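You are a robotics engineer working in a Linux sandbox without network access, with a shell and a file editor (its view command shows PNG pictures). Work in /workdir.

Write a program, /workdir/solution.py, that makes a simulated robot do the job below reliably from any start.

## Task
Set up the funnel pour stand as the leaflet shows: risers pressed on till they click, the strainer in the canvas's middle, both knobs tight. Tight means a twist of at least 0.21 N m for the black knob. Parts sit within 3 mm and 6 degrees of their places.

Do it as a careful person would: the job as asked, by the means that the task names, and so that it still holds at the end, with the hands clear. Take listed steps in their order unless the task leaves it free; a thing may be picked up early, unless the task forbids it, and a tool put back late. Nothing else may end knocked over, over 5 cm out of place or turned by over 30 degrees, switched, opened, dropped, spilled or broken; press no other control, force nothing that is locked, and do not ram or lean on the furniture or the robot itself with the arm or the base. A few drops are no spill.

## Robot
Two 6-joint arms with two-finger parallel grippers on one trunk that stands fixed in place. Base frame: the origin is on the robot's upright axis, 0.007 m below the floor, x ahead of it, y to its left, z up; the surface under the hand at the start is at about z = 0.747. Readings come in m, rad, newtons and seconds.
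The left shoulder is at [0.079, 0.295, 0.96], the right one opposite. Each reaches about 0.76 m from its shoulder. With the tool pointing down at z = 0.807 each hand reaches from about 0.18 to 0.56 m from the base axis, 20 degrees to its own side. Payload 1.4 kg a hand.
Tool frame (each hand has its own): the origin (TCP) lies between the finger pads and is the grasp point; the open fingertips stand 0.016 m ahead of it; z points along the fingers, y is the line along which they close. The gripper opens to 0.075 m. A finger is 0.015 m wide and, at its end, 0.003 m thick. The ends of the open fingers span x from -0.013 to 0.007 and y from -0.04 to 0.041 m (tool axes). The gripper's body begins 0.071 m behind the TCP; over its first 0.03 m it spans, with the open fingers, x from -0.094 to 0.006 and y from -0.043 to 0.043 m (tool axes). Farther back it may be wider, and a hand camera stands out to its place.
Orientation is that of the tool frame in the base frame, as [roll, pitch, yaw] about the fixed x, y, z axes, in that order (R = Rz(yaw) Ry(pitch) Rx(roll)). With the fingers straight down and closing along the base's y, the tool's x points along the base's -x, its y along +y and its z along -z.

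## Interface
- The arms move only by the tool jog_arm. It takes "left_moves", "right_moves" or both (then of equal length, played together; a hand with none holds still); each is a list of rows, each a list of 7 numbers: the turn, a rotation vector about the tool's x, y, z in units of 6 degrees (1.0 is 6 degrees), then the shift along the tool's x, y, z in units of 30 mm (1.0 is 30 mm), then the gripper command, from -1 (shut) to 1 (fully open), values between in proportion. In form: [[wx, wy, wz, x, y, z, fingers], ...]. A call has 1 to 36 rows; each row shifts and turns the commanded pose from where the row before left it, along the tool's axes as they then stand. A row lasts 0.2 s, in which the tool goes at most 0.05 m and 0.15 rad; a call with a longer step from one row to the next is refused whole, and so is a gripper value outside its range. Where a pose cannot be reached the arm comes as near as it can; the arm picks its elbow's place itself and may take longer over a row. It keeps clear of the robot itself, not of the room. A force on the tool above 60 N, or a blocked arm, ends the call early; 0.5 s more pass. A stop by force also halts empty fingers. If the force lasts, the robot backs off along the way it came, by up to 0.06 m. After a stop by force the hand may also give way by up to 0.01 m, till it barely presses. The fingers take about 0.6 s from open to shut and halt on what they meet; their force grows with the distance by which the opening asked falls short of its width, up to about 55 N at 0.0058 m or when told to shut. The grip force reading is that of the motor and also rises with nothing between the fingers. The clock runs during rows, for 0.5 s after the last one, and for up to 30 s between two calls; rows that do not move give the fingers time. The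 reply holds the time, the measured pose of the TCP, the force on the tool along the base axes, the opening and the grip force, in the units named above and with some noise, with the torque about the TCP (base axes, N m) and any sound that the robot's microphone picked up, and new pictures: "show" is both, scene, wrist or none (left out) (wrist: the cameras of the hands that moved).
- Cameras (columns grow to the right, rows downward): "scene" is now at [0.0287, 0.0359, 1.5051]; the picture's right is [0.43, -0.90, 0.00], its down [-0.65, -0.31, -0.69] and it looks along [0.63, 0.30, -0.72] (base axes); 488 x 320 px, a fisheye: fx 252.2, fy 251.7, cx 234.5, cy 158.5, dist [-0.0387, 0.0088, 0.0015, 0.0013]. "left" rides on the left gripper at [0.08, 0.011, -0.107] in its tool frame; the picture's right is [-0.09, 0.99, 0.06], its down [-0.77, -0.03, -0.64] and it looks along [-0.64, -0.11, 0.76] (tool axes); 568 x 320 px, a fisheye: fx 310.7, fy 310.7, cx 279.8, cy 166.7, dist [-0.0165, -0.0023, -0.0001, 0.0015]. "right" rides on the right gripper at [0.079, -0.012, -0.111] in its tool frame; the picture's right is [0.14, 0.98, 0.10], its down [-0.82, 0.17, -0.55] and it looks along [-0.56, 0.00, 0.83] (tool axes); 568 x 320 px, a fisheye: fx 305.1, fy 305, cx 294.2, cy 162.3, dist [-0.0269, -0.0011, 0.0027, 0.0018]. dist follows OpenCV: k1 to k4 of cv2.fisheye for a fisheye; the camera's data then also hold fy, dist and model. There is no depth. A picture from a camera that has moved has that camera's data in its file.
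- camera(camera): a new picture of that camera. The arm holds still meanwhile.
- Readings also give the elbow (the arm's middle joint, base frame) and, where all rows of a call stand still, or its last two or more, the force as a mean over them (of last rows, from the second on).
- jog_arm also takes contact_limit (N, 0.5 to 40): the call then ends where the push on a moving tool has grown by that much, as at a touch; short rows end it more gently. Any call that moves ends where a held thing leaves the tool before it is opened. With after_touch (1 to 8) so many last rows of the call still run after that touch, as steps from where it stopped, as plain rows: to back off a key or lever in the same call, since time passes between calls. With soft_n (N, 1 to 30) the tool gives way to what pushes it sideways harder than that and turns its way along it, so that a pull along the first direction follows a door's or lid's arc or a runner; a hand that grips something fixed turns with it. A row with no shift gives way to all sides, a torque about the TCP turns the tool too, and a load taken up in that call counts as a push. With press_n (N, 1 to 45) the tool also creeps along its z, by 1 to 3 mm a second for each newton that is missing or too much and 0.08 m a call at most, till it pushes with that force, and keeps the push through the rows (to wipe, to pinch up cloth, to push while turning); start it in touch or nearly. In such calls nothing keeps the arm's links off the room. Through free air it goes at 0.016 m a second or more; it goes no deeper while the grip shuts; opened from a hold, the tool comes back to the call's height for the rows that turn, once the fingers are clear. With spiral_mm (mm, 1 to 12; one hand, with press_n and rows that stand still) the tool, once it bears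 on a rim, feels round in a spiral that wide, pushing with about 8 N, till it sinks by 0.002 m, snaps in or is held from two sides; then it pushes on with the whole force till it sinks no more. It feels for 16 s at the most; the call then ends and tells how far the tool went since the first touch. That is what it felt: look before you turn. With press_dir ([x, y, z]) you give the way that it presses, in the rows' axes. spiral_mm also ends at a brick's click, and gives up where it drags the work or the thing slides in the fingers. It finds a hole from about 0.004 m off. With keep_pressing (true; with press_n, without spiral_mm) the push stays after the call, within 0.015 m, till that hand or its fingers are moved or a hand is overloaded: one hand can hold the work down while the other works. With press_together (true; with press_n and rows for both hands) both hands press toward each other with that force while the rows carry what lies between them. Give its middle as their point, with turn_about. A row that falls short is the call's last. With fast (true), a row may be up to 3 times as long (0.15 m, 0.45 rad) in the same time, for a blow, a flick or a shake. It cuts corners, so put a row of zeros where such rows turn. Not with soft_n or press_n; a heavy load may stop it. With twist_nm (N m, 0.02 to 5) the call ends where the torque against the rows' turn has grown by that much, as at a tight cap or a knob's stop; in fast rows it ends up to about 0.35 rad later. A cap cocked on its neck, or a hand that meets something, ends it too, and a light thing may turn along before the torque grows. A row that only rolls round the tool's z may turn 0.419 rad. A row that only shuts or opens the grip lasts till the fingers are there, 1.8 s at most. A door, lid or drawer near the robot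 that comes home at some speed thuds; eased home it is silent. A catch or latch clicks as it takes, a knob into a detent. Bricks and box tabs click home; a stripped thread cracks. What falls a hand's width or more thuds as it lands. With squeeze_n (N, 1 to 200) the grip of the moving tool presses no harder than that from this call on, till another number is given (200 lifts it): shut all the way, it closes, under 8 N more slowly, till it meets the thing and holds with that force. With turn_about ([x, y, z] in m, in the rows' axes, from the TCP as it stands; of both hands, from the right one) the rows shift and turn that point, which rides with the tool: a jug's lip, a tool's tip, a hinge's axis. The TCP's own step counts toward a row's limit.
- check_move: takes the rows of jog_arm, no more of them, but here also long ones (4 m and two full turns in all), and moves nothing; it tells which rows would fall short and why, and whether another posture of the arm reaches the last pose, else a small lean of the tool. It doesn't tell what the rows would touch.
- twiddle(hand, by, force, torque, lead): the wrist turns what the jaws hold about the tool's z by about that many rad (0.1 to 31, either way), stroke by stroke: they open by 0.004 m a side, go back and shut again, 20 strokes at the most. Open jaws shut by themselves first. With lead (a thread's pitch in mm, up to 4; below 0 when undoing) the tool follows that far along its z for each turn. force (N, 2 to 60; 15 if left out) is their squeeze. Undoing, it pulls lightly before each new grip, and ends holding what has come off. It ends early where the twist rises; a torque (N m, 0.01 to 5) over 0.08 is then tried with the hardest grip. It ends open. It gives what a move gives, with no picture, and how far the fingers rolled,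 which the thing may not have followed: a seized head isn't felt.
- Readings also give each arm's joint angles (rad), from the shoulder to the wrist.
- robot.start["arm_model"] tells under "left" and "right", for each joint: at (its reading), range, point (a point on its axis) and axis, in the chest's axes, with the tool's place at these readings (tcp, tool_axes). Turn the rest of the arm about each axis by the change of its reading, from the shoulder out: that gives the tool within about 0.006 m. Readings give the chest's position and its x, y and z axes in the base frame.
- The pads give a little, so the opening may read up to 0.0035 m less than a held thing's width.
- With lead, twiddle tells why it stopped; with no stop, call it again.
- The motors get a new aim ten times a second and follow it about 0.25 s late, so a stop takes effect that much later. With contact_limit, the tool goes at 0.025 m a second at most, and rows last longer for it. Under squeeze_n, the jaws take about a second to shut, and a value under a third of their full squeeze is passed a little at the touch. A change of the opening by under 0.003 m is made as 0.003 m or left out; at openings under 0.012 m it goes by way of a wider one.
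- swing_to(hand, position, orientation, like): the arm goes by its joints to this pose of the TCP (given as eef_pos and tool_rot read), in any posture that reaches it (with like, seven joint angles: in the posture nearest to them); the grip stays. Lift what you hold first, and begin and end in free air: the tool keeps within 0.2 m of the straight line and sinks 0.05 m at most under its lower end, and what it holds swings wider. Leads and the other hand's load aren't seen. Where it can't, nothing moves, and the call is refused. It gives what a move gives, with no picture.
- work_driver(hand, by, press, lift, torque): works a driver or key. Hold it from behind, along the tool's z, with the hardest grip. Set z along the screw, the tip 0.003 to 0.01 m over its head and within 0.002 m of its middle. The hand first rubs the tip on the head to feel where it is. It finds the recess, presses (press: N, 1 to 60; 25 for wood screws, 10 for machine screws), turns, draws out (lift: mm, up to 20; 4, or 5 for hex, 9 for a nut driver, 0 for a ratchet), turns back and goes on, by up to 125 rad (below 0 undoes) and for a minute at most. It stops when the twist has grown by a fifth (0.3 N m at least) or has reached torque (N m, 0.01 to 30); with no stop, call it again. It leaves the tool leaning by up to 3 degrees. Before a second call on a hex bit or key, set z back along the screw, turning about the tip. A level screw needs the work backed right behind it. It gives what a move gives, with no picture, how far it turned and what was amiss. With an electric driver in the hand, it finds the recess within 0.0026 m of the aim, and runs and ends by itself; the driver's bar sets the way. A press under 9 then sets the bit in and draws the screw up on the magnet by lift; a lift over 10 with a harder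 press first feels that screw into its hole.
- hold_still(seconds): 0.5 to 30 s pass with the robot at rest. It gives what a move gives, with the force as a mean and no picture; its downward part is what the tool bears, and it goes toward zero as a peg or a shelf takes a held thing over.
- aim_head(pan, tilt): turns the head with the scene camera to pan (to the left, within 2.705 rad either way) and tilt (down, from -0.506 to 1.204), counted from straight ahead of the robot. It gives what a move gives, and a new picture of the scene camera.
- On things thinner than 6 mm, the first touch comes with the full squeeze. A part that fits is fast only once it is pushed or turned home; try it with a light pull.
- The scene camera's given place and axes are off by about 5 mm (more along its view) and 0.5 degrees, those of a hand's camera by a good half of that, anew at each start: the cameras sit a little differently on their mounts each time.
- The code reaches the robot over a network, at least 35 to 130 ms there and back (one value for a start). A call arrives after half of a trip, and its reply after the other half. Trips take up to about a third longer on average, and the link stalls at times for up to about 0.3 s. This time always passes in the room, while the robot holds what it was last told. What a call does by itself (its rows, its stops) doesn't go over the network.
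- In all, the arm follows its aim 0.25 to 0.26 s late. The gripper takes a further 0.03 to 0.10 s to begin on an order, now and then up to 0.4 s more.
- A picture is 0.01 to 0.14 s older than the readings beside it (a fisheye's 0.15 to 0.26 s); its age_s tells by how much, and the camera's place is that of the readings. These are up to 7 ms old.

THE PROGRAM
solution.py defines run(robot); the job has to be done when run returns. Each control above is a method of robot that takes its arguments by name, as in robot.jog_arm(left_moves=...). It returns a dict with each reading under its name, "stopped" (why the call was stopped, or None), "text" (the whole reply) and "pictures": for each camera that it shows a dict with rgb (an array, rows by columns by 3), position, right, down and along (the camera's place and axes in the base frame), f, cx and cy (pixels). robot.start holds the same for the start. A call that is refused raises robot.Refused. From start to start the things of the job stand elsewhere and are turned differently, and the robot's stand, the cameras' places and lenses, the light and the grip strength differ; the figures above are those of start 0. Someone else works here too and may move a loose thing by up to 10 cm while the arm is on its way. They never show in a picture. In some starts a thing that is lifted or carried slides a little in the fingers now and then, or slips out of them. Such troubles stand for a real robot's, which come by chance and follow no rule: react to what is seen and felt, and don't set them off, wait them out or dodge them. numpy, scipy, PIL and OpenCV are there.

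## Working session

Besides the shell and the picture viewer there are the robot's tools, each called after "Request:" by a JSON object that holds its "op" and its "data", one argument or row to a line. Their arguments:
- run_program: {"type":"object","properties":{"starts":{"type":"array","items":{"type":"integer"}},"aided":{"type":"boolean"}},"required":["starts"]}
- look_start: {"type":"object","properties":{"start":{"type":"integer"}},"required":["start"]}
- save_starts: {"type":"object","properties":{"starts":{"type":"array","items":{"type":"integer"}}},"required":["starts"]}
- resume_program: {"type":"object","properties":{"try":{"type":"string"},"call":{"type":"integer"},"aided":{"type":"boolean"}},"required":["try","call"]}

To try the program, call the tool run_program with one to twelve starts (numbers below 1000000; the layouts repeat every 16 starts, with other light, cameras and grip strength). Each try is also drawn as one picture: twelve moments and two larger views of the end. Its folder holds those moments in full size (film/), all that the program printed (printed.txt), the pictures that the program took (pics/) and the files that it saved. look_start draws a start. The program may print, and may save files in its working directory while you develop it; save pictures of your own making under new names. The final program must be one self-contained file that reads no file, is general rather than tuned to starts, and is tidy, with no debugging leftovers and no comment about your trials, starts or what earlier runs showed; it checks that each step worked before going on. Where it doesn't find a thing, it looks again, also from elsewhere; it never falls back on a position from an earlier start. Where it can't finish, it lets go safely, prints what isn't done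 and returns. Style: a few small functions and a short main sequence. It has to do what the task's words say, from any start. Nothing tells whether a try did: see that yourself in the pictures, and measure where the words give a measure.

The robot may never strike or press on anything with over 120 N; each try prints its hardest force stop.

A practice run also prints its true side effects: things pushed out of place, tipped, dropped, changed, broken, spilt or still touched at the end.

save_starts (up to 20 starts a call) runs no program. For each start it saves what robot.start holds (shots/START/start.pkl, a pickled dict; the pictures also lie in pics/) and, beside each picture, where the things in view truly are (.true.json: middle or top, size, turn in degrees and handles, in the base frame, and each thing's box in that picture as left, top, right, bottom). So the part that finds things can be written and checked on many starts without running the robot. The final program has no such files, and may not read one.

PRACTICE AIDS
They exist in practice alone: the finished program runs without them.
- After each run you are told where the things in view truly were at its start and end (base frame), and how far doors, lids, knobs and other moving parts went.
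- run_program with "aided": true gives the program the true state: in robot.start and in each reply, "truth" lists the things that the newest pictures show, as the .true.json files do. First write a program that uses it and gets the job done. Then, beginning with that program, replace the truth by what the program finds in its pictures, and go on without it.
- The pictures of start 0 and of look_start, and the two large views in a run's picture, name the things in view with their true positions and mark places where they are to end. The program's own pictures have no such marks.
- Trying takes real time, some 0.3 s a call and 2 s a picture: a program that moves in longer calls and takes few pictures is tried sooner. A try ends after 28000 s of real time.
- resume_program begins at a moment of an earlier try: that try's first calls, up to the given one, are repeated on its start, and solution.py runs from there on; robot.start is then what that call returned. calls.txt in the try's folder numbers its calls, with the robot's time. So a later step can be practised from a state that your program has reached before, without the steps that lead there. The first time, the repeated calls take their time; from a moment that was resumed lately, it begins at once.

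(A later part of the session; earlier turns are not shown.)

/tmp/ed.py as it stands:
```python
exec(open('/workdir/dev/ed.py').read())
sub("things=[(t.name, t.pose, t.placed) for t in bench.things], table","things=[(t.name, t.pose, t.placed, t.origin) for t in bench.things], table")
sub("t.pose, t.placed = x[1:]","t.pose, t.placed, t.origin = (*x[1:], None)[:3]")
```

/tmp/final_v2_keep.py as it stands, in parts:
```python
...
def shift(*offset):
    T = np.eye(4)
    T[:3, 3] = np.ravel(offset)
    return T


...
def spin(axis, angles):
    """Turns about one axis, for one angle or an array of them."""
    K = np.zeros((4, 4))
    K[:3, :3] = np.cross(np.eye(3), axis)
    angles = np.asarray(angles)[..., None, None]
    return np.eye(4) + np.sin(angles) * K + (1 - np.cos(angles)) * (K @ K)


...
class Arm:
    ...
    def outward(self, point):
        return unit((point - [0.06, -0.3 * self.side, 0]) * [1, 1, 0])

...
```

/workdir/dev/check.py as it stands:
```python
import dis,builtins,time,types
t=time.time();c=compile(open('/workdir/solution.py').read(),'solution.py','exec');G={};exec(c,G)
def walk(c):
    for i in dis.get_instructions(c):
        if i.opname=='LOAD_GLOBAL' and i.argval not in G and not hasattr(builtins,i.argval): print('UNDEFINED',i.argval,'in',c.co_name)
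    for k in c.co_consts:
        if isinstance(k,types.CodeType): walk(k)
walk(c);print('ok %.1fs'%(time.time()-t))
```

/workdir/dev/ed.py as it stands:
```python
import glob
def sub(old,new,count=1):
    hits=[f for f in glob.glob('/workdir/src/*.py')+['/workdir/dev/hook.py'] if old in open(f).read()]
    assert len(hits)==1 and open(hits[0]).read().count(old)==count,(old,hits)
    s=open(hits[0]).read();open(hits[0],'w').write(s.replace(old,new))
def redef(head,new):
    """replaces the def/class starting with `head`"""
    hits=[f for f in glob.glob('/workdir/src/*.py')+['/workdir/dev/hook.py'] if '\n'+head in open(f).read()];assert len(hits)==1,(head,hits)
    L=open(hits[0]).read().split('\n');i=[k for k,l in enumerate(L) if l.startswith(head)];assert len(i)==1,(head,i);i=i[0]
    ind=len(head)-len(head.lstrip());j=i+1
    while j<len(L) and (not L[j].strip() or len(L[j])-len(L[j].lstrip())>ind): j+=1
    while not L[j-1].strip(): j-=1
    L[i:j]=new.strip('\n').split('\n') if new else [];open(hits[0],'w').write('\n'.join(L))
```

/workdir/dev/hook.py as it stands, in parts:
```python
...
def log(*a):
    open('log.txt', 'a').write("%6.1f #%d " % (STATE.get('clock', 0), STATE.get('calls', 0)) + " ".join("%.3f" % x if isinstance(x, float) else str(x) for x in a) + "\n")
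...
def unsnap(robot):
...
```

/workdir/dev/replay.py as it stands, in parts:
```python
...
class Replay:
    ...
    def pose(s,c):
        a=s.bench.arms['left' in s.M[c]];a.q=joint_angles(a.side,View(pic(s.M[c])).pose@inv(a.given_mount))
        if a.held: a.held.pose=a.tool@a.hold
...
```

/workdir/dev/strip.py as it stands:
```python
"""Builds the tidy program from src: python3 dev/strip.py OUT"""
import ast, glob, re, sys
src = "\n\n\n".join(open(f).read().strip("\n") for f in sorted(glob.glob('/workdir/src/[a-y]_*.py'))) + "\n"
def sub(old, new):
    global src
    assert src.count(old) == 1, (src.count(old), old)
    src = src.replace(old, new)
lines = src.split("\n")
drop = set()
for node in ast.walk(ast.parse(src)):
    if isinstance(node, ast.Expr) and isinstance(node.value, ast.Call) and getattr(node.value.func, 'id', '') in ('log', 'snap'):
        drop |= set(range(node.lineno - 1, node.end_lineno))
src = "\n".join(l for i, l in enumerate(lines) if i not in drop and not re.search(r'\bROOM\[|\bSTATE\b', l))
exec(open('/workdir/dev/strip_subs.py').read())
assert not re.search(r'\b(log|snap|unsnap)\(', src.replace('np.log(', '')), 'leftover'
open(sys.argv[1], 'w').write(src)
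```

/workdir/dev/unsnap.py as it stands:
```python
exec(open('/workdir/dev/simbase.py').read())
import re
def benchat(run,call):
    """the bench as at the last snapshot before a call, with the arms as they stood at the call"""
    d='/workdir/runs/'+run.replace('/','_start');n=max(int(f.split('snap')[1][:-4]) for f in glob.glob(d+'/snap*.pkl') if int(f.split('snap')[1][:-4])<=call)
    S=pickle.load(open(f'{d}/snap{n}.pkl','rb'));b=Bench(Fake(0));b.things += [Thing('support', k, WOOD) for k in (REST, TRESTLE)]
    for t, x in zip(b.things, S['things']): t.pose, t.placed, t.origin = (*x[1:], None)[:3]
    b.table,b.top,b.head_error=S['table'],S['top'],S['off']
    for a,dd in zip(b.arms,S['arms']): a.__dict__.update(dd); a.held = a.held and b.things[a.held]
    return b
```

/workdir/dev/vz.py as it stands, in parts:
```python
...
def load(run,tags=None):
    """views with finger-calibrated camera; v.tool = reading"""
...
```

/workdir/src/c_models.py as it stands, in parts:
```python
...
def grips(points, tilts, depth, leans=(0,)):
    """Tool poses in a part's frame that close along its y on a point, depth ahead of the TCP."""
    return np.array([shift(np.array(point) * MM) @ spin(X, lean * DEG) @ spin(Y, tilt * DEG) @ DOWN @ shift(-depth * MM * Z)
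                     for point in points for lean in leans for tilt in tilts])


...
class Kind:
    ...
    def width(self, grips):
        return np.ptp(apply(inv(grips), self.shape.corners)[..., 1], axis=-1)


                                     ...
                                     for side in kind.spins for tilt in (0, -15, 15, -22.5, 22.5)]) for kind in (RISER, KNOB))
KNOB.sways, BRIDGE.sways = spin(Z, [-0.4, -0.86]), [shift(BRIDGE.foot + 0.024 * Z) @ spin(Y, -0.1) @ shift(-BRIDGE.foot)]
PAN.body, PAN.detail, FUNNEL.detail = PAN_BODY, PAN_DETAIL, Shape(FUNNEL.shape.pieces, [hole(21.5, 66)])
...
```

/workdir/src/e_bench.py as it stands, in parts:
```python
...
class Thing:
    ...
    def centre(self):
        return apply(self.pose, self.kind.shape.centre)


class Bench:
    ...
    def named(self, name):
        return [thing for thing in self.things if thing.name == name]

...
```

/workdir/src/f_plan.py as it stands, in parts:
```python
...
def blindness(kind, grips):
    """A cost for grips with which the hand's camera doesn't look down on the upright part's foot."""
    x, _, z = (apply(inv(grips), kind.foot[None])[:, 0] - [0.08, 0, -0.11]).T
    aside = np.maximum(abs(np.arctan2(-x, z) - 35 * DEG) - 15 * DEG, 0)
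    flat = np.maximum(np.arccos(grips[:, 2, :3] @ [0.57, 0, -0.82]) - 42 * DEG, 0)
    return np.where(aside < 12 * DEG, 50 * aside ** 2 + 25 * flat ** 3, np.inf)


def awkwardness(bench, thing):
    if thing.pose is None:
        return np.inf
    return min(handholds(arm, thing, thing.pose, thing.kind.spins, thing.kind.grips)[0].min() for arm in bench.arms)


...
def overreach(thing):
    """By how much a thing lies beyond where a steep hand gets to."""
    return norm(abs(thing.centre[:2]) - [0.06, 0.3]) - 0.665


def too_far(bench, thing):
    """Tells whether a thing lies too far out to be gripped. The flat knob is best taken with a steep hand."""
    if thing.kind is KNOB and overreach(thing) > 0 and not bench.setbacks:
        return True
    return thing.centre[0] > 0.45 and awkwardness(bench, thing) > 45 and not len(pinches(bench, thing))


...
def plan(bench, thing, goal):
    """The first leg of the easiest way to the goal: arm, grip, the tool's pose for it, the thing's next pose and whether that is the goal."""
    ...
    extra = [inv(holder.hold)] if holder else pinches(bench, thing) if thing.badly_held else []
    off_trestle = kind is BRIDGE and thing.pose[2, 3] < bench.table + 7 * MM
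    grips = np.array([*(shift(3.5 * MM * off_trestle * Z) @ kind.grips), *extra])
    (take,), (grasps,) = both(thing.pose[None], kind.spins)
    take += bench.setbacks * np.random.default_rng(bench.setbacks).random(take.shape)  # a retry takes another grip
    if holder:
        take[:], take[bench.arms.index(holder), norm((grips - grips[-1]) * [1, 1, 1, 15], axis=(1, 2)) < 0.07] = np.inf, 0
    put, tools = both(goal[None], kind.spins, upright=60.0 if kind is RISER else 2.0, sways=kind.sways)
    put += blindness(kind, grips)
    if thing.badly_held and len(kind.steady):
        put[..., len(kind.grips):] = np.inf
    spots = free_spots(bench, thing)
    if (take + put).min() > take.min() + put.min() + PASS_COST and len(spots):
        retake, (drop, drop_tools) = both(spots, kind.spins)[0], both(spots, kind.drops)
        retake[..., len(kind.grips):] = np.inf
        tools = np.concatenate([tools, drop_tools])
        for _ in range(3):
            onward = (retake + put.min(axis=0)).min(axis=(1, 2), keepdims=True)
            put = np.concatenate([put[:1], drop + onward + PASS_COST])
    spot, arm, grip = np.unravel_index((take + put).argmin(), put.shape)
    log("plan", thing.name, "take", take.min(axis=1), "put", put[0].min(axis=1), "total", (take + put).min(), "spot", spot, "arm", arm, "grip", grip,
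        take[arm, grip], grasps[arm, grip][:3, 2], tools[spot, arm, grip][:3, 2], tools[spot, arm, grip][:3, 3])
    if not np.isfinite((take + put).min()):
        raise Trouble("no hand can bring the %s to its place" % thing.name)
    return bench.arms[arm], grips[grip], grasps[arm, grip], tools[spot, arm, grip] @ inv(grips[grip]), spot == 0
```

```bash
cd /workdir && python3 - <<'EOF'
exec(open('dev/ed.py').read())
sub("KNOB.sways, BRIDGE.sways =","KNOB.grips = np.concatenate([KNOB.grips, spin(Z, np.pi / 8) @ grips([(0, 0, 12)], (-37.5, -42, -48), 11)])\nKNOB.sways, BRIDGE.sways =")
sub('''def awkwardness(''','''def misuse(kind, grips):
    """Costs of grips for fitting a part and for setting it down. A knob is screwed on by its flats, but these cling to a slanting pad."""
    by_flats = kind.width(grips) < 0.031
    return (np.where(by_flats, 0, np.inf), 15 * (by_flats & (grips[:, 2, 0] < -0.57))) if kind is KNOB else (0, 0)


def awkwardness(''')
sub("    put += blindness(kind, grips)\n","    unfit, clinging = misuse(kind, grips)\n    put += blindness(kind, grips) + unfit\n")
sub("drop + onward + PASS_COST]","drop + clinging + onward + PASS_COST]")
EOF
cat > dev/far3.py <<'EOF'
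exec(open('/workdir/dev/unsnap.py').read())
for run in sys.argv[1:]:
    d='/workdir/runs/'+run
    c=[int(l.split('#')[1].split()[0]) for l in open(d+'/log.txt') if 'SNAP knob' in l]
    b=benchat(run,c[0]);k,=[k for k in b.named('knob') if not k.placed];p=k.pose;out=b.arms[0].outward(k.centre)
    seat=inv(b.pan.pose)@[x for x in b.named('knob') if x.placed][0].pose;seat=shift(-seat[0,3],0,.1445);o=overreach(k)
    for s in ([0] if o<0 else [o+.001,o+.012,o+.025]):
        k.pose=shift(-s*out)@p;k.badly_held=awkwardness(b,k)>20
        try: plan(b,k,b.pan.pose@seat);r='%.1f'%LAST[7],LAST[9],LAST[13],LAST[-3]
        except Trouble: r='inf'
        print(run,k.centre[:2],too_far(b,k),k.badly_held,*r,flush=True)
EOF
cat > dev/turn.py <<'EOF'
import sys,pickle,re,numpy as np
for run in sys.argv[1:]:
    d='/workdir/runs/'+run;T=[(int(m.group(1)),m.group(2),m.group(3)) for m in re.finditer(r'#(\d+) tight \S+ (\S+) (\[[^]]*\])',open(d+'/log.txt').read())]
    f=open(d+'/log.pkl','rb');Y={}
    while True:
        try: e=pickle.load(f)
        except Exception: break
        for t in e['r'].get('truth') or []:
            if t['name']=='oak bridge': Y[e['i']]=t['yaw']
    o=[]
    for c,m,tw in T:
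        y=[Y[i] for i in range(c-30,c+2) if i in Y]
        o.append('%4.0f %.2f'%((y[-1]-y[0]+90)%180-90 if y else 99,max(eval(tw))-float(m)))
    print(run[4:],*o)
EOF
R=$(cd runs; ls -d 06[67]_start* 07[256]_start*); (timeout 400 python3 dev/turn.py $R > /tmp/a.txt 2>&1 & python3 dev/far3.py 076_start{164,166,167,168,169,170} 075_start156 > /tmp/b.txt 2>&1; wait); cat /tmp/b.txt; paste - - - - < /tmp/a.txt
```

```text
076_start164 [ 0.46 -0.21] False False 1.0 0 7 [ 0.17 -0.19 -0.97]
076_start166 [ 0.64 -0.23] False False 6.8 2 5 [ 0.5  -0.01 -0.87]
076_start167 [ 0.71 -0.43] False True 31.7 1 19 [ 0.64  0.02 -0.77]
076_start167 [ 0.7  -0.43] False True 23.8 1 22 [ 0.6  -0.22 -0.77]
076_start167 [ 0.69 -0.43] False True 27.6 1 20 [ 0.54 -0.41 -0.74]
076_start168 [ 0.61 -0.48] False False 10.4 0 5 [ 0.48  0.15 -0.87]
076_start169 [ 0.68 -0.41] False False 10.6 11 17 [ 0.65 -0.14 -0.74]
076_start170 [ 0.72 -0.25] False True 16.4 5 19 [ 0.67  0.03 -0.74]
076_start170 [ 0.71 -0.25] False True 12.1 5 19 [ 0.64 -0.   -0.77]
076_start170 [ 0.7  -0.25] False False 10.3 5 16 [ 0.61 -0.06 -0.79]
075_start156 [ 0.46 -0.28] False False 1.0 0 6 [ 0.25  0.29 -0.92]
start64   -2 0.39   -1 0.52	start65    0 0.55    0 0.51	start66   -1 0.51    0 0.72	start67   -2 0.40    0 0.49
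start68    0 0.48    0 0.63	start69   -1 0.54    0 0.43	start70   -2 0.35    0 0.35	start71   -1 0.50    0 0.60
start72    0 0.91    0 0.57	start74    0 0.52    0 0.37	start75   -2 0.52    0 0.40	start77   -1 0.50    0 0.46
start100   -1 0.46    0 0.55	start101   -1 0.41    0 0.60	start102   -2 0.58    0 0.56	start103    0 0.53   -1 0.61
start104   -1 0.46    0 0.52	start105   -9 0.40   -6 0.43	start106    0 0.36    0 0.42	start107    0 0.56    0 0.49
start108   -2 0.48    0 0.49	start109   -1 0.49    0 0.44	start110   -1 0.42    0 0.45	start111   -2 0.50    0 0.47
start124   -1 0.50    0 0.41	start125    0 0.50    0 0.69	start126   -2 0.51    0 0.46	start127   -1 0.61    0 0.43
start128   -2 0.47    0 0.43	start129   -1 0.32    1 0.44	start130   -1 0.33    0 0.38	start131   -2 0.37    0 0.32
start132   -1 0.56    0 0.59	start133   -1 0.48    0 0.58	start134    0 0.58    0 0.45	start135   -1 0.49    0 0.49
start138	start148   -1 0.50   -1 0.63	start149   -1 0.53    0 0.56	start150   -1 0.52    0 0.49
start151   -1 0.44    0 0.53	start152   -1 0.42    0 0.48	start153    0 0.49    0 0.46	start154   -1 0.38    0 0.36
start156   -2 0.45   -1 0.48	start157    0 0.48    0 0.48	start158   -2 0.45    0 0.55	start162   -1 0.44    0 0.56
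start153	start163   -2 0.61    0 0.43	start164    0 0.60    0 0.55	start165   -1 0.56    0 0.47
start166   -1 0.42    0 0.47	start167    0 0.39    0 0.49	start168   -3 0.74    0 0.59	start169    0 0.31   -1 0.54
start170  -15 0.39   -4 0.38	start183   -1 0.49    0 0.48	start185   -1 0.42    0 0.55	start186   -1 0.33    0 0.58
```

```bash
cd /workdir && python3 dev/strip.py solution.py && python3 dev/check.py; wc -l solution.py; cp solution.py /tmp/final_v3.py; rm -rf /tmp/src_bak14; cp -r src /tmp/src_bak14; diff /tmp/final_v2.py solution.py
```

```text
ok 1.6s
1813 solution.py
567,568c567,569
< RISER.drops = np.array([side @ shift(abs(tilt) * 0.25 * MM * Z) @ spin(Y, tilt * DEG)
<                         for side in RISER.spins for tilt in (0, -15, 15, -22.5, 22.5)])
---
> RISER.drops, KNOB.drops = (np.array([side @ shift(abs(tilt) * 0.25 * MM * Z) @ spin(Y, tilt * DEG)
>                                      for side in kind.spins for tilt in (0, -15, 15, -22.5, 22.5)]) for kind in (RISER, KNOB))
> KNOB.grips = np.concatenate([KNOB.grips, spin(Z, np.pi / 8) @ grips([(0, 0, 12)], (-37.5, -42, -48), 11)])
581c582
< TEAL, PALE = ((-2.5, -1.2, -3), (-0.5, -0.1, 0.2)), ((-0.1, -0.1, -0.7), (0.25, 0.36, 2))
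---
> TEAL, PALE = ((-2.5, -1.2, -3), (-0.5, -0.1, 0.2)), ((-0.1, -0.1, -0.95), (0.25, 0.36, 2))
597a599
> STRETCHED = 0.56  # with its elbow any straighter, the arm can't make fine moves
775a778,782
>     def eased(self, tool, pivot):
>         """The tool's pose, leant about a pivot just so far that the elbow isn't stretched."""
>         leant = shift(pivot) @ spin(np.cross(self.outward(pivot), Z), np.linspace(0, 0.1, 51)) @ shift(-pivot) @ tool
>         return leant[(self.joints(leant[:-1])[:, 2] < STRETCHED).sum()]
> 
778a786
>         tool = self.eased(tool, apply(tool, point)) if self.held else tool
1003,1009c1011,1016
< def hunt(bench, thing):
<     """Looks the table over with the hands' cameras, and takes what is most like the thing."""
<     last = bench.pan.centre if thing.pose is None else thing.centre
<     spots = [np.array([x, bench.pan.centre[1] + y, bench.table]) for x in (0.34, 0.62) for y in (-0.42, -0.22, 0, 0.28)]
<     best = 0.0
<     for spot in sorted(spots, key=lambda spot: norm(spot - last)):
<         score, pose = bench.search(bench.look_at(spot, 0.32), thing, spot, (0.17, 0.17))
---
> def hunt(bench, thing, choice):
>     """Looks the table and the stand over with the hands' cameras, in patches that overlap, and takes what is most like the thing."""
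>     last, best = bench.pan.centre if thing.pose is None else thing.centre, 0.0
>     patches = [(np.array([x, bench.pan.centre[1] + y, bench.table]), 0.17) for x in (0.32, 0.48, 0.64) for y in (-0.42, -0.22, 0, 0.28)]
>     for spot, span in sorted([*patches, (bench.pan.centre, 0.1)], key=lambda patch: norm(patch[0] - last)):
>         score, pose = bench.search(bench.look_at(spot, 0.32, choice), thing, spot, (span, span))
1020c1027
<             hunt(bench, thing)
---
>             hunt(bench, thing, max(attempt - 1, 0))
1102c1109
<             locate(bench, thing, 2)
---
>             locate(bench, thing, 4)
1148a1156,1161
> def misuse(kind, grips):
>     """Costs of grips for fitting a part and for setting it down. A knob is screwed on by its flats, but these cling to a slanting pad."""
>     by_flats = kind.width(grips) < 0.031
>     return (np.where(by_flats, 0, np.inf), 15 * (by_flats & (grips[:, 2, 0] < -0.57))) if kind is KNOB else (0, 0)
> 
> 
1163a1177,1188
> def overreach(thing):
>     """By how much a thing lies beyond where a steep hand gets to."""
>     return norm(abs(thing.centre[:2]) - [0.06, 0.3]) - 0.665
> 
> 
> def too_far(bench, thing):
>     """Tells whether a thing lies too far out to be gripped. The flat knob is best taken with a steep hand."""
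>     if thing.kind is KNOB and overreach(thing) > 0 and not bench.setbacks:
>         return True
>     return thing.centre[0] > 0.45 and awkwardness(bench, thing) > 45 and not len(pinches(bench, thing))
> 
> 
1193c1218,1219
<     put += blindness(kind, grips)
---
>     unfit, clinging = misuse(kind, grips)
>     put += blindness(kind, grips) + unfit
1203c1229
<             put = np.concatenate([put[:1], drop + onward + PASS_COST])
---
>             put = np.concatenate([put[:1], drop + clinging + onward + PASS_COST])
1212c1238
< TOO_LOW = 8 * MM  # a part that sinks so far below its seat has missed it
---
> TOO_LOW, TOO_WIDE = 8 * MM, 15 * MM  # a part that sinks so far below its seat, or so far beside it, has missed it
1271c1297
<         return shift(-0.045 * out) @ tips @ shift(-0.016 * Z)
---
>         return shift(-stroke * out) @ tips @ shift(-0.016 * Z)
1274c1300
<     out = arm.outward(thing.centre)
---
>     out, stroke = arm.outward(thing.centre), np.clip(overreach(thing) + 0.025, 0.03, 0.045)
1290c1316
<     thing.pose = shift(-0.035 * out) @ thing.pose
---
>     thing.pose = shift((0.01 - stroke) * out) @ thing.pose
1451,1452c1477,1478
<         height = off_seat(arm, seat)[2]
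<         if -TOO_LOW < height < min(0.6 * rim, 0.01 + 0.004 * count) or arm.bench.clicked:
---
>         *aside, height = off_seat(arm, seat)[:3]
>         if norm(aside) < TOO_WIDE and -TOO_LOW < height < min(0.6 * rim, 0.01 + 0.004 * count) or arm.bench.clicked:
1701c1727
<     for passes in range(7):
---
>     for passes in range(10):
1706c1732
<             if thing.centre[0] > 0.45 and awkwardness(bench, thing) > 45 and not len(pinches(bench, thing)):
---
>             if too_far(bench, thing):
```

Request:
{"op": "run_program", "data": {
  "starts": [200,201,202,203,204,205,206,207,208,209,210,215]
}}

```text
start 200: the program ran to its end; ended at 3231 s after 1798 calls; force stops 0; side effects: none; picture: runs/081_start200/film.png
truly, at the start (base frame, m): drip pan middle [0.538, -0.104, 0.761], turned -88.0 degrees; primed canvas middle [0.577, 0.169, 0.789], turned 61.0 degrees; pink strainer middle [0.262, -0.434, 0.757], turned -8.0 degrees; square post middle [0.345, 0.198, 0.754], turned 72.0 degrees; square post middle [0.454, 0.172, 0.754], turned 44.0 degrees; oak bridge middle [0.36, -0.025, 0.763], turned 90.0 degrees; purple funnel middle [0.635, -0.41, 0.777], turned -163.0 degrees; white funnel middle [0.329, -0.442, 0.777], turned -25.0 degrees; teal funnel middle [0.433, -0.563, 0.777], turned 68.0 degrees; yellow riser middle [0.463, -0.305, 0.759], turned -171.0 degrees; yellow riser middle [0.317, -0.326, 0.759], turned -103.0 degrees; yellow riser middle [0.297, -0.228, 0.759], turned -160.0 degrees; yellow riser middle [0.38, -0.499, 0.759], turned -92.0 degrees; black knob middle [0.267, -0.532, 0.752], turned -85.0 degrees; black knob middle [0.615, -0.476, 0.752], turned -141.0 degrees; funnel stand middle [0.541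, -0.402, 0.762], turned -111.0 degrees
truly, at the end (base frame, m): drip pan middle [0.538, -0.104, 0.761], turned -88.0 degrees; primed canvas middle [0.539, -0.104, 0.791], turned 2.0 degrees; pink strainer middle [0.539, -0.104, 0.812], turned 30.0 degrees; square post middle [0.534, 0.021, 0.823], turned -90.0 degrees; square post middle [0.542, -0.228, 0.823], turned 90.0 degrees; oak bridge middle [0.538, -0.103, 0.882], turned 92.0 degrees; purple funnel middle [0.536, -0.048, 0.892], turned -122.0 degrees; white funnel middle [0.538, -0.102, 0.892], turned 166.0 degrees; teal funnel middle [0.54, -0.16, 0.892], turned -176.0 degrees; yellow riser middle [0.581, -0.144, 0.772], turned 106.0 degrees; yellow riser middle [0.497, -0.147, 0.772], turned 33.0 degrees; black knob middle [0.542, -0.228, 0.895], turned 161.0 degrees; black knob middle [0.534, 0.021, 0.895], turned -66.0 degrees
truly, parts that move: white box right lid wing turns from 90 (shut) to 0 (open) degrees: 0 at the start, 0 to 0 on the way, 0 at the end; white box lid flap turns from 90 (shut) to 0 (open) degrees: 0 at the start, 0 to 0 on the way, 0 at the end
The stand is set up.

start 201: the program ran to its end; ended at 3242 s after 1843 calls; force stops 0; side effects: none; picture: runs/081_start201/film.png
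truly, at the start (base frame, m): drip pan middle [0.556, 0.032, 0.762], turned -74.0 degrees; primed canvas middle [0.593, 0.34, 0.79], turned -156.0 degrees; pink strainer middle [0.401, -0.441, 0.758], turned -81.0 degrees; square post middle [0.463, 0.3, 0.755], turned 87.0 degrees; square post middle [0.395, 0.299, 0.755], turned 106.0 degrees; oak bridge middle [0.347, 0.065, 0.764], turned 103.0 degrees; purple funnel middle [0.358, -0.301, 0.778], turned -23.0 degrees; white funnel middle [0.509, -0.437, 0.778], turned 74.0 degrees; teal funnel middle [0.362, -0.221, 0.778], turned -125.0 degrees; yellow riser middle [0.35, -0.408, 0.76], turned -69.0 degrees; yellow riser middle [0.675, -0.198, 0.76], turned -55.0 degrees; yellow riser middle [0.512, -0.226, 0.76], turned -175.0 degrees; yellow riser middle [0.434, -0.305, 0.76], turned -136.0 degrees; black knob middle [0.682, -0.4, 0.753], turned 32.0 degrees; black knob middle [0.392, -0.132, 0.753], turned -111.0 degrees; wooden trestle middle [0.368, 0.067, 0.752], turned -65.0 degrees
truly, at the end (base frame, m): drip pan middle [0.552, 0.028, 0.762], turned -76.0 degrees; primed canvas middle [0.553, 0.028, 0.792], turned -166.0 degrees; pink strainer middle [0.551, 0.028, 0.813], turned -30.0 degrees; square post middle [0.522, 0.15, 0.824], turned -79.0 degrees; square post middle [0.583, -0.093, 0.824], turned 11.0 degrees; oak bridge middle [0.553, 0.028, 0.883], turned 104.0 degrees; purple funnel middle [0.54, 0.083, 0.893], turned -32.0 degrees; white funnel middle [0.554, 0.028, 0.893], turned 131.0 degrees; teal funnel middle [0.567, -0.027, 0.893], turned -106.0 degrees; black knob middle [0.522, 0.15, 0.896], turned -158.0 degrees; black knob middle [0.583, -0.093, 0.896], turned 17.0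 degrees; white box lid flap middle [0.359, 0.829, 0.746], turned to 0.0 degrees (shut 90.0, open 0.0)
truly, parts that move: white box lid flap turns from 90 (shut) to 0 (open) degrees: 0 at the start, 0 to 0 on the way, 0 at the end
The stand is set up.

start 202: the program ran to its end; ended at 3732 s after 2151 calls; force stops 0; side effects: none; picture: runs/081_start202/film.png
truly, at the start (base frame, m): drip pan middle [0.562, 0.045, 0.763], turned -77.0 degrees; primed canvas middle [0.524, 0.308, 0.791], turned 154.0 degrees; pink strainer middle [0.361, -0.388, 0.759], turned 162.0 degrees; square post middle [0.293, 0.295, 0.756], turned 88.0 degrees; square post middle [0.372, 0.342, 0.756], turned 78.0 degrees; oak bridge middle [0.34, 0.035, 0.765], turned 102.0 degrees; purple funnel middle [0.467, -0.296, 0.779], turned 180.0 degrees; white funnel middle [0.479, -0.376, 0.779], turned -49.0 degrees; teal funnel middle [0.704, -0.355, 0.779], turned 154.0 degrees; yellow riser middle [0.67, -0.213, 0.761], turned 55.0 degrees; yellow riser middle [0.351, -0.223, 0.761], turned -176.0 degrees; yellow riser middle [0.458, -0.206, 0.761], turned -100.0 degrees; yellow riser middle [0.412, -0.24, 0.761], turned 44.0 degrees; black knob middle [0.533, -0.382, 0.754], turned -92.0 degrees; black knob middle [0.775, -0.248, 0.754], turned 174.0 degrees; wooden trestle middle [0.328, 0.023, 0.753], turned -93.0 degrees
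truly, at the end (base frame, m): drip pan middle [0.564, 0.045, 0.763], turned -79.0 degrees; primed canvas middle [0.564, 0.045, 0.793], turned 101.0 degrees; pink strainer middle [0.565, 0.045, 0.814], turned 134.0 degrees; square post middle [0.539, 0.167, 0.825], turned -81.0 degrees; square post middle [0.589, -0.078, 0.825], turned 9.0 degrees; oak bridge middle [0.564, 0.045, 0.884], turned 101.0 degrees; purple funnel middle [0.554, 0.101, 0.894], turned -63.0 degrees; white funnel middle [0.564, 0.046, 0.894], turned -52.0 degrees; teal funnel middle [0.576, -0.009, 0.894], turned -149.0 degrees; black knob middle [0.589, -0.078, 0.897], turned 67.0 degrees; black knob middle [0.539, 0.167, 0.897], turned 10.0 degrees; white box lid flap middle [0.332, 0.824, 0.747], turned to 0.0 degrees (shut 90.0, open 0.0)
truly, parts that move: white box lid flap turns from 90 (shut) to 0 (open) degrees: 0 at the start, 0 to 0 on the way, 0 at the end; white box right lid wing turns from 90 (shut) to 0 (open) degrees: 0 at the start, 0 to 0 on the way, 0 at the end
The stand is set up.

start 203: the program ran to its end; ended at 2989 s after 1729 calls; force stops 0; side effects: none; picture: runs/081_start203/film.png
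truly, at the start (base frame, m): drip pan middle [0.4, 0.108, 0.748], turned -87.0 degrees; primed canvas middle [0.421, 0.383, 0.776], turned -73.0 degrees; pink strainer middle [0.608, -0.076, 0.744], turned 9.0 degrees; square post middle [0.271, 0.455, 0.741], turned 95.0 degrees; square post middle [0.339, 0.372, 0.741], turned 67.0 degrees; oak bridge middle [0.249, 0.152, 0.75], turned 96.0 degrees; purple funnel middle [0.684, -0.239, 0.764], turned 61.0 degrees; white funnel middle [0.597, -0.271, 0.764], turned 69.0 degrees; teal funnel middle [0.391, -0.309, 0.764], turned 156.0 degrees; yellow riser middle [0.227, -0.249, 0.746], turned 167.0 degrees; yellow riser middle [0.354, -0.215, 0.746], turned -54.0 degrees; yellow riser middle [0.3, -0.267, 0.746], turned -93.0 degrees; yellow riser middle [0.578, -0.141, 0.746], turned 125.0 degrees; black knob middle [0.375, -0.124, 0.739], turned 169.0 degrees; black knob middle [0.265, -0.145, 0.739], turned -38.0 degrees; funnel stand middle [0.466, -0.174, 0.749], turned -117.0 degrees
truly, at the end (base frame, m): drip pan middle [0.4, 0.108, 0.748], turned -87.0 degrees; primed canvas middle [0.4, 0.108, 0.778], turned -87.0 degrees; pink strainer middle [0.4, 0.107, 0.799], turned -11.0 degrees; square post middle [0.395, 0.233, 0.81], turned -90.0 degrees; square post middle [0.406, -0.017, 0.81], turned 90.0 degrees; oak bridge middle [0.401, 0.108, 0.869], turned 93.0 degrees; purple funnel middle [0.398, 0.164, 0.879], turned 117.0 degrees; white funnel middle [0.401, 0.109, 0.879], turned 159.0 degrees; teal funnel middle [0.403, 0.053, 0.879], turned -27.0 degrees; black knob middle [0.395, 0.233, 0.882], turned -61.0 degrees; black knob middle [0.406, -0.017, 0.882], turned 111.0 degrees; wooden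 rest middle [0.418, 0.388, 0.756], turned -74.0 degrees
The stand is set up.

start 204: the program ran to its end; ended at 3533 s after 1929 calls; force stops 0; side effects: none; picture: runs/081_start204/film.png
truly, at the start (base frame, m): drip pan middle [0.555, -0.07, 0.765], turned -90.0 degrees; primed canvas middle [0.568, 0.187, 0.793], turned 110.0 degrees; pink strainer middle [0.723, -0.341, 0.76], turned -39.0 degrees; square post middle [0.401, 0.225, 0.758], turned 85.0 degrees; square post middle [0.463, 0.251, 0.758], turned 97.0 degrees; oak bridge middle [0.389, -0.007, 0.767], turned -98.0 degrees; purple funnel middle [0.498, -0.511, 0.781], turned 8.0 degrees; white funnel middle [0.307, -0.472, 0.781], turned 80.0 degrees; teal funnel middle [0.308, -0.154, 0.781], turned 167.0 degrees; yellow riser middle [0.311, -0.222, 0.763], turned -10.0 degrees; yellow riser middle [0.378, -0.285, 0.763], turned -85.0 degrees; yellow riser middle [0.474, -0.365, 0.763], turned -48.0 degrees; yellow riser middle [0.64, -0.519, 0.763], turned -57.0 degrees; black knob middle [0.466, -0.281, 0.756], turned -63.0 degrees; black knob middle [0.311, -0.371, 0.756], turned 144.0 degrees; wooden trestle middle [0.407, -0.005, 0.755], turned -86.0 degrees
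truly, at the end (base frame, m): drip pan middle [0.555, -0.069, 0.765], turned -90.0 degrees; primed canvas middle [0.555, -0.07, 0.795], turned 90.0 degrees; pink strainer middle [0.557, -0.071, 0.816], turned 93.0 degrees; square post middle [0.555, -0.195, 0.827], turned 88.0 degrees; square post middle [0.555, 0.056, 0.827], turned -92.0 degrees; oak bridge middle [0.555, -0.07, 0.886], turned -90.0 degrees; purple funnel middle [0.555, -0.014, 0.896], turned -69.0 degrees; white funnel middle [0.556, -0.069, 0.896], turned 136.0 degrees; teal funnel middle [0.555, -0.125, 0.896], turned -11.0 degrees; black knob middle [0.555, -0.195, 0.899], turned -35.0 degrees; black knob middle [0.555, 0.056, 0.899], turned -57.0 degrees
The stand is set up.

start 205: the program ran to its end; ended at 2887 s after 1590 calls; force stops 0; side effects: none; picture: runs/081_start205/film.png
truly, at the start (base frame, m): drip pan middle [0.454, 0.026, 0.753], turned 90.0 degrees; primed canvas middle [0.447, 0.299, 0.781], turned 157.0 degrees; pink strainer middle [0.417, -0.364, 0.748], turned -3.0 degrees; square post middle [0.235, 0.307, 0.746], turned 90.0 degrees; square post middle [0.324, 0.354, 0.746], turned 51.0 degrees; oak bridge middle [0.282, 0.082, 0.755], turned 82.0 degrees; purple funnel middle [0.234, -0.371, 0.769], turned -70.0 degrees; white funnel middle [0.282, -0.45, 0.769], turned -6.0 degrees; teal funnel middle [0.588, -0.267, 0.769], turned 159.0 degrees; yellow riser middle [0.381, -0.259, 0.751], turned 99.0 degrees; yellow riser middle [0.231, -0.295, 0.751], turned 11.0 degrees; yellow riser middle [0.605, -0.168, 0.751], turned -114.0 degrees; yellow riser middle [0.249, -0.199, 0.751], turned 29.0 degrees; black knob middle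 [0.287, -0.364, 0.744], turned -8.0 degrees; black knob middle [0.296, -0.178, 0.744], turned 123.0 degrees; funnel stand middle [0.5, -0.261, 0.754], turned -82.0 degrees
truly, at the end (base frame, m): drip pan middle [0.451, 0.026, 0.753], turned 89.0 degrees; primed canvas middle [0.452, 0.027, 0.782], turned 89.0 degrees; pink strainer middle [0.451, 0.029, 0.803], turned -117.0 degrees; square post middle [0.449, -0.099, 0.815], turned 87.0 degrees; square post middle [0.453, 0.152, 0.815], turned -94.0 degrees; oak bridge middle [0.451, 0.026, 0.874], turned 89.0 degrees; purple funnel middle [0.45, -0.03, 0.884], turned 21.0 degrees; white funnel middle [0.45, 0.026, 0.884], turned 5.0 degrees; teal funnel middle [0.452, 0.082, 0.884], turned -149.0 degrees; black knob middle [0.449, -0.099, 0.887], turned 159.0 degrees; black knob middle [0.453, 0.152, 0.887], turned -75.0 degrees; white box lid flap middle [0.369, 0.835, 0.737], turned to 0.0 degrees (shut 90.0, open 0.0)
truly, parts that move: white box lid flap turns from 90 (shut) to 0 (open) degrees: 0 at the start, 0 to 0 on the way, 0 at the end
The stand is set up.

start 206: the program ran to its end; ended at 2793 s after 1551 calls; force stops 0; side effects: none; picture: runs/081_start206/film.png
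truly, at the start (base frame, m): drip pan middle [0.458, 0.031, 0.751], turned 76.0 degrees; primed canvas middle [0.51, 0.323, 0.779], turned 79.0 degrees; pink strainer middle [0.395, -0.275, 0.746], turned -174.0 degrees; square post middle [0.284, 0.239, 0.744], turned 70.0 degrees; square post middle [0.392, 0.333, 0.744], turned 83.0 degrees; oak bridge middle [0.281, -0.003, 0.753], turned 99.0 degrees; purple funnel middle [0.636, -0.226, 0.767], turned 1.0 degrees; white funnel middle [0.523, -0.379, 0.767], turned -164.0 degrees; teal funnel middle [0.383, -0.184, 0.767], turned -177.0 degrees; yellow riser middle [0.237, -0.297, 0.749], turned -103.0 degrees; yellow riser middle [0.267, -0.408, 0.749], turned -25.0 degrees; yellow riser middle [0.213, -0.203, 0.749], turned 113.0 degrees; yellow riser middle [0.348, -0.378, 0.749], turned -20.0 degrees; black knob middle [0.213, -0.345, 0.742], turned 131.0 degrees; black knob middle [0.585, -0.33, 0.742], turned -145.0 degrees; wooden trestle middle [0.274, -0.018, 0.741], turned -83.0 degrees
truly, at the end (base frame, m): drip pan middle [0.458, 0.031, 0.751], turned 76.0 degrees; primed canvas middle [0.459, 0.031, 0.78], turned -14.0 degrees; pink strainer middle [0.458, 0.032, 0.801], turned -149.0 degrees; square post middle [0.429, -0.091, 0.812], turned -16.0 degrees; square post middle [0.488, 0.152, 0.812], turned -106.0 degrees; oak bridge middle [0.458, 0.031, 0.872], turned 76.0 degrees; purple funnel middle [0.446, -0.024, 0.882], turned 63.0 degrees; white funnel middle [0.458, 0.031, 0.882], turned -30.0 degrees; teal funnel middle [0.472, 0.086, 0.882], turned 143.0 degrees; black knob middle [0.488, 0.152, 0.885], turned 81.0 degrees; black knob middle [0.429, -0.091, 0.885], turned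 -11.0 degrees
The stand is set up.

start 207: the program ran to its end; ended at 3363 s after 1892 calls; force stops 0; side effects: none; picture: runs/081_start207/film.png
truly, at the start (base frame, m): drip pan middle [0.47, 0.082, 0.76], turned -97.0 degrees; primed canvas middle [0.441, 0.348, 0.788], turned -98.0 degrees; pink strainer middle [0.633, -0.049, 0.756], turned -64.0 degrees; square post middle [0.259, 0.31, 0.753], turned 86.0 degrees; square post middle [0.305, 0.296, 0.753], turned 95.0 degrees; oak bridge middle [0.296, 0.061, 0.762], turned 83.0 degrees; purple funnel middle [0.607, -0.219, 0.776], turned -94.0 degrees; white funnel middle [0.498, -0.13, 0.776], turned -71.0 degrees; teal funnel middle [0.555, -0.403, 0.776], turned -118.0 degrees; yellow riser middle [0.433, -0.154, 0.758], turned -157.0 degrees; yellow riser middle [0.27, -0.382, 0.758], turned -130.0 degrees; yellow riser middle [0.645, -0.334, 0.758], turned 93.0 degrees; yellow riser middle [0.442, -0.335, 0.758], turned -156.0 degrees; black knob middle [0.355, -0.256, 0.751], turned -59.0 degrees; black knob middle [0.36, -0.327, 0.751], turned -3.0 degrees; wooden trestle middle [0.282, 0.061, 0.75], turned -90.0 degrees
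truly, at the end (base frame, m): drip pan middle [0.47, 0.082, 0.76], turned -97.0 degrees; primed canvas middle [0.471, 0.083, 0.79], turned 172.0 degrees; pink strainer middle [0.471, 0.084, 0.811], turned -54.0 degrees; square post middle [0.455, -0.042, 0.822], turned -100.0 degrees; square post middle [0.486, 0.206, 0.822], turned -99.0 degrees; oak bridge middle [0.47, 0.082, 0.881], turned 83.0 degrees; purple funnel middle [0.477, 0.137, 0.891], turned -53.0 degrees; white funnel middle [0.47, 0.082, 0.891], turned -78.0 degrees; teal funnel middle [0.463, 0.027, 0.891], turned -81.0 degrees; black knob middle [0.455, -0.042, 0.894], turned -29.0 degrees; black knob middle [0.487, 0.206, 0.894], turned -173.0 degrees; wooden rest middle [0.442, 0.331, 0.768], turned -36.0 degrees; white box lid flap middle [0.314, 0.832, 0.744], turned to 0.0 degrees (shut 90.0, open 0.0)
truly, parts that move: white box lid flap turns from 90 (shut) to 0 (open) degrees: 0 at the start, 0 to 0 on the way, 0 at the end
The stand is set up.

start 208: the program ran to its end; ended at 2987 s after 1653 calls; force stops 0; side effects: none; picture: runs/081_start208/film.png
truly, at the start (base frame, m): drip pan middle [0.502, 0.194, 0.764], turned -89.0 degrees; primed canvas middle [0.49, 0.463, 0.792], turned 92.0 degrees; pink strainer middle [0.385, -0.297, 0.759], turned 6.0 degrees; square post middle [0.297, 0.467, 0.757], turned 98.0 degrees; square post middle [0.368, 0.439, 0.757], turned 109.0 degrees; oak bridge middle [0.304, 0.207, 0.766], turned 100.0 degrees; purple funnel middle [0.641, -0.045, 0.78], turned 94.0 degrees; white funnel middle [0.32, -0.197, 0.78], turned -167.0 degrees; teal funnel middle [0.494, -0.073, 0.761], turned 157.0 degrees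; yellow riser middle [0.426, -0.023, 0.762], turned 141.0 degrees; yellow riser middle [0.395, -0.203, 0.762], turned 76.0 degrees; yellow riser middle [0.287, -0.062, 0.762], turned -94.0 degrees; yellow riser middle [0.487, -0.209, 0.762], turned -49.0 degrees; black knob middle [0.3, 0.02, 0.755], turned -145.0 degrees; black knob middle [0.346, -0.016, 0.755], turned 168.0 degrees; wooden trestle middle [0.304, 0.207, 0.754], turned -90.0 degrees
truly, at the end (base frame, m): drip pan middle [0.502, 0.193, 0.764], turned -89.0 degrees; primed canvas middle [0.503, 0.192, 0.793], turned 1.0 degrees; pink strainer middle [0.504, 0.191, 0.814], turned 10.0 degrees; square post middle [0.501, 0.318, 0.825], turned -90.0 degrees; square post middle [0.505, 0.068, 0.825], turned -91.0 degrees; oak bridge middle [0.505, 0.193, 0.885], turned -89.0 degrees; purple funnel middle [0.504, 0.248, 0.895], turned 47.0 degrees; white funnel middle [0.506, 0.193, 0.895], turned 17.0 degrees; teal funnel middle [0.507, 0.137, 0.895], turned 31.0 degrees; black knob middle [0.507, 0.069, 0.898], turned 9.0 degrees; black knob middle [0.503, 0.318, 0.898], turned -129.0 degrees; wooden rest middle [0.476, 0.437, 0.772], turned -89.0 degrees; wooden trestle middle [0.304, 0.207, 0.754], turned -90.0 degrees
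The stand is set up.

start 209: the program ran to its end; ended at 3091 s after 1780 calls; force stops 0; side effects: none; picture: runs/081_start209/film.png
truly, at the start (base frame, m): drip pan middle [0.449, -0.011, 0.755], turned -84.0 degrees; primed canvas middle [0.558, 0.295, 0.783], turned -59.0 degrees; pink strainer middle [0.336, -0.405, 0.75], turned -5.0 degrees; square post middle [0.231, 0.208, 0.748], turned 91.0 degrees; square post middle [0.433, 0.294, 0.748], turned 85.0 degrees; oak bridge middle [0.292, 0.024, 0.757], turned 94.0 degrees; purple funnel middle [0.457, -0.293, 0.771], turned 121.0 degrees; white funnel middle [0.362, -0.317, 0.771], turned -126.0 degrees; teal funnel middle [0.279, -0.271, 0.771], turned -99.0 degrees; yellow riser middle [0.674, -0.313, 0.753], turned 117.0 degrees; yellow riser middle [0.378, -0.241, 0.753], turned 19.0 degrees; yellow riser middle [0.615, -0.202, 0.753], turned 173.0 degrees; yellow riser middle [0.321, -0.166, 0.753], turned -106.0 degrees; black knob middle [0.279, -0.438, 0.746], turned -90.0 degrees; black knob middle [0.468, -0.424, 0.746], turned -11.0 degrees; wooden trestle middle [0.292, 0.024, 0.745], turned -86.0 degrees
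truly, at the end (base frame, m): drip pan middle [0.443, -0.012, 0.755], turned -83.0 degrees; primed canvas middle [0.442, -0.012, 0.785], turned -82.0 degrees; pink strainer middle [0.442, -0.011, 0.806], turned -162.0 degrees; square post middle [0.427, 0.111, 0.817], turned -83.0 degrees; square post middle [0.459, -0.136, 0.817], turned 95.0 degrees; oak bridge middle [0.443, -0.012, 0.876], turned 97.0 degrees; purple funnel middle [0.436, 0.043, 0.886], turned 117.0 degrees; white funnel middle [0.444, -0.013, 0.886], turned -29.0 degrees; teal funnel middle [0.45, -0.067, 0.886], turned 134.0 degrees; black knob middle [0.459, -0.136, 0.889], turned -3.0 degrees; black knob middle [0.427, 0.111, 0.889], turned 104.0 degrees; white box lid flap middle [0.331, 0.804, 0.739], turned to 0.0 degrees (shut 90.0, open 0.0)
truly, parts that move: white box lid flap turns from 90 (shut) to 0 (open) degrees: 0 at the start, 0 to 0 on the way, 0 at the end
The stand is set up.

start 210: the program ran to its end; ended at 3815 s after 2119 calls; force stops 0; side effects: none; picture: runs/081_start210/film.png
truly, at the start (base frame, m): drip pan middle [0.591, 0.04, 0.766], turned 88.0 degrees; primed canvas middle [0.595, 0.316, 0.794], turned 83.0 degrees; pink strainer middle [0.535, -0.452, 0.762], turned 41.0 degrees; square post middle [0.399, 0.198, 0.759], turned 81.0 degrees; square post middle [0.538, 0.314, 0.759], turned 81.0 degrees; oak bridge middle [0.416, -0.071, 0.768], turned 76.0 degrees; purple funnel middle [0.41, -0.302, 0.782], turned 19.0 degrees; white funnel middle [0.723, -0.312, 0.782], turned -8.0 degrees; teal funnel middle [0.341, -0.282, 0.782], turned -96.0 degrees; yellow riser middle [0.504, -0.305, 0.764], turned 62.0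 degrees; yellow riser middle [0.7, -0.214, 0.764], turned -128.0 degrees; yellow riser middle [0.499, -0.378, 0.764], turned -177.0 degrees; yellow riser middle [0.405, -0.43, 0.764], turned -156.0 degrees; black knob middle [0.518, -0.212, 0.757], turned -149.0 degrees; black knob middle [0.325, -0.182, 0.757], turned -24.0 degrees; wooden trestle middle [0.43, -0.064, 0.756], turned -96.0 degrees
truly, at the end (base frame, m): drip pan middle [0.591, 0.04, 0.766], turned 88.0 degrees; primed canvas middle [0.592, 0.04, 0.796], turned 88.0 degrees; pink strainer middle [0.591, 0.039, 0.817], turned 18.0 degrees; square post middle [0.596, 0.165, 0.828], turned -4.0 degrees; square post middle [0.586, -0.084, 0.828], turned 86.0 degrees; oak bridge middle [0.59, 0.041, 0.887], turned 88.0 degrees; purple funnel middle [0.588, -0.016, 0.897], turned 15.0 degrees; white funnel middle [0.59, 0.04, 0.897], turned -31.0 degrees; teal funnel middle [0.593, 0.096, 0.897], turned -98.0 degrees; black knob middle [0.586, -0.084, 0.9], turned -17.0 degrees; black knob middle [0.596, 0.165, 0.9], turned 40.0 degrees
The stand is set up.

start 215: the program ran to its end; ended at 3249 s after 1856 calls; force stops 0; side effects: none; picture: runs/081_start215/film.png
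truly, at the start (base frame, m): drip pan middle [0.558, -0.061, 0.757], turned -79.0 degrees; primed canvas middle [0.666, 0.205, 0.785], turned 89.0 degrees; pink strainer middle [0.35, -0.337, 0.753], turned -108.0 degrees; square post middle [0.418, 0.196, 0.75], turned 93.0 degrees; square post middle [0.531, 0.243, 0.75], turned 71.0 degrees; oak bridge middle [0.373, -0.093, 0.759], turned 96.0 degrees; purple funnel middle [0.516, -0.508, 0.773], turned -156.0 degrees; white funnel middle [0.726, -0.514, 0.773], turned 167.0 degrees; teal funnel middle [0.513, -0.421, 0.773], turned 135.0 degrees; yellow riser middle [0.485, -0.35, 0.755], turned 63.0 degrees; yellow riser middle [0.418, -0.521, 0.755], turned -104.0 degrees; yellow riser middle [0.69, -0.257, 0.755], turned 108.0 degrees; yellow riser middle [0.44, -0.25, 0.755], turned -90.0 degrees; black knob middle [0.762, -0.432, 0.748], turned -148.0 degrees; black knob middle [0.426, -0.336, 0.748], turned -18.0 degrees
truly, at the end (base frame, m): drip pan middle [0.559, -0.06, 0.757], turned -79.0 degrees; primed canvas middle [0.56, -0.06, 0.787], turned 101.0 degrees; pink strainer middle [0.56, -0.06, 0.808], turned 110.0 degrees; square post middle [0.582, -0.183, 0.819], turned 8.0 degrees; square post middle [0.536, 0.062, 0.819], turned -82.0 degrees; oak bridge middle [0.559, -0.06, 0.878], turned 101.0 degrees; purple funnel middle [0.549, -0.004, 0.888], turned 178.0 degrees; white funnel middle [0.559, -0.059, 0.888], turned -107.0 degrees; teal funnel middle [0.569, -0.114, 0.888], turned 173.0 degrees; black knob middle [0.536, 0.062, 0.891], turned 8.0 degrees; black knob middle [0.582, -0.183, 0.891], turned 55.0 degrees
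The stand is set up.
```

```bash
cd /workdir && python3 dev/fin.py 081; cat dev/fin.py | head -60; ls runs/081_start200
```

```text
import glob,re,sys
for d in sorted(glob.glob('/workdir/runs/%s_start*'%sys.argv[1])):
    o=[]
    for l in open(d+'/log.txt'):
        m=re.search(r'(DONE [a-z]+|tight|started) .*TRUE \[ *(\S+) +(\S+) +([\d.]+) *\] tilt (\d+)',l)
        if m and 'riser' not in l and 'post' not in l and 'DONE knob' not in l:
            x,y,z=map(float,m.groups()[1:4]);x-=min((0,56,-56,125,-125),key=lambda s:abs(s-x))
            o.append('%s %.1f,%.1f'%(m.group(1).split()[-1][:3],x,y))
    if len(o)>7: print(d[14:],' | '.join(o))
calls.txt
film
film.png
pics
printed.txt
solution.pyTraceback (most recent call last):
  File "/workdir/dev/fin.py", line 4, in <module>
    for l in open(d+'/log.txt'):
             ~~~~^^^^^^^^^^^^^^
FileNotFoundError: [Errno 2] No such file or directory: '/workdir/runs/081_start200/log.txt'
```

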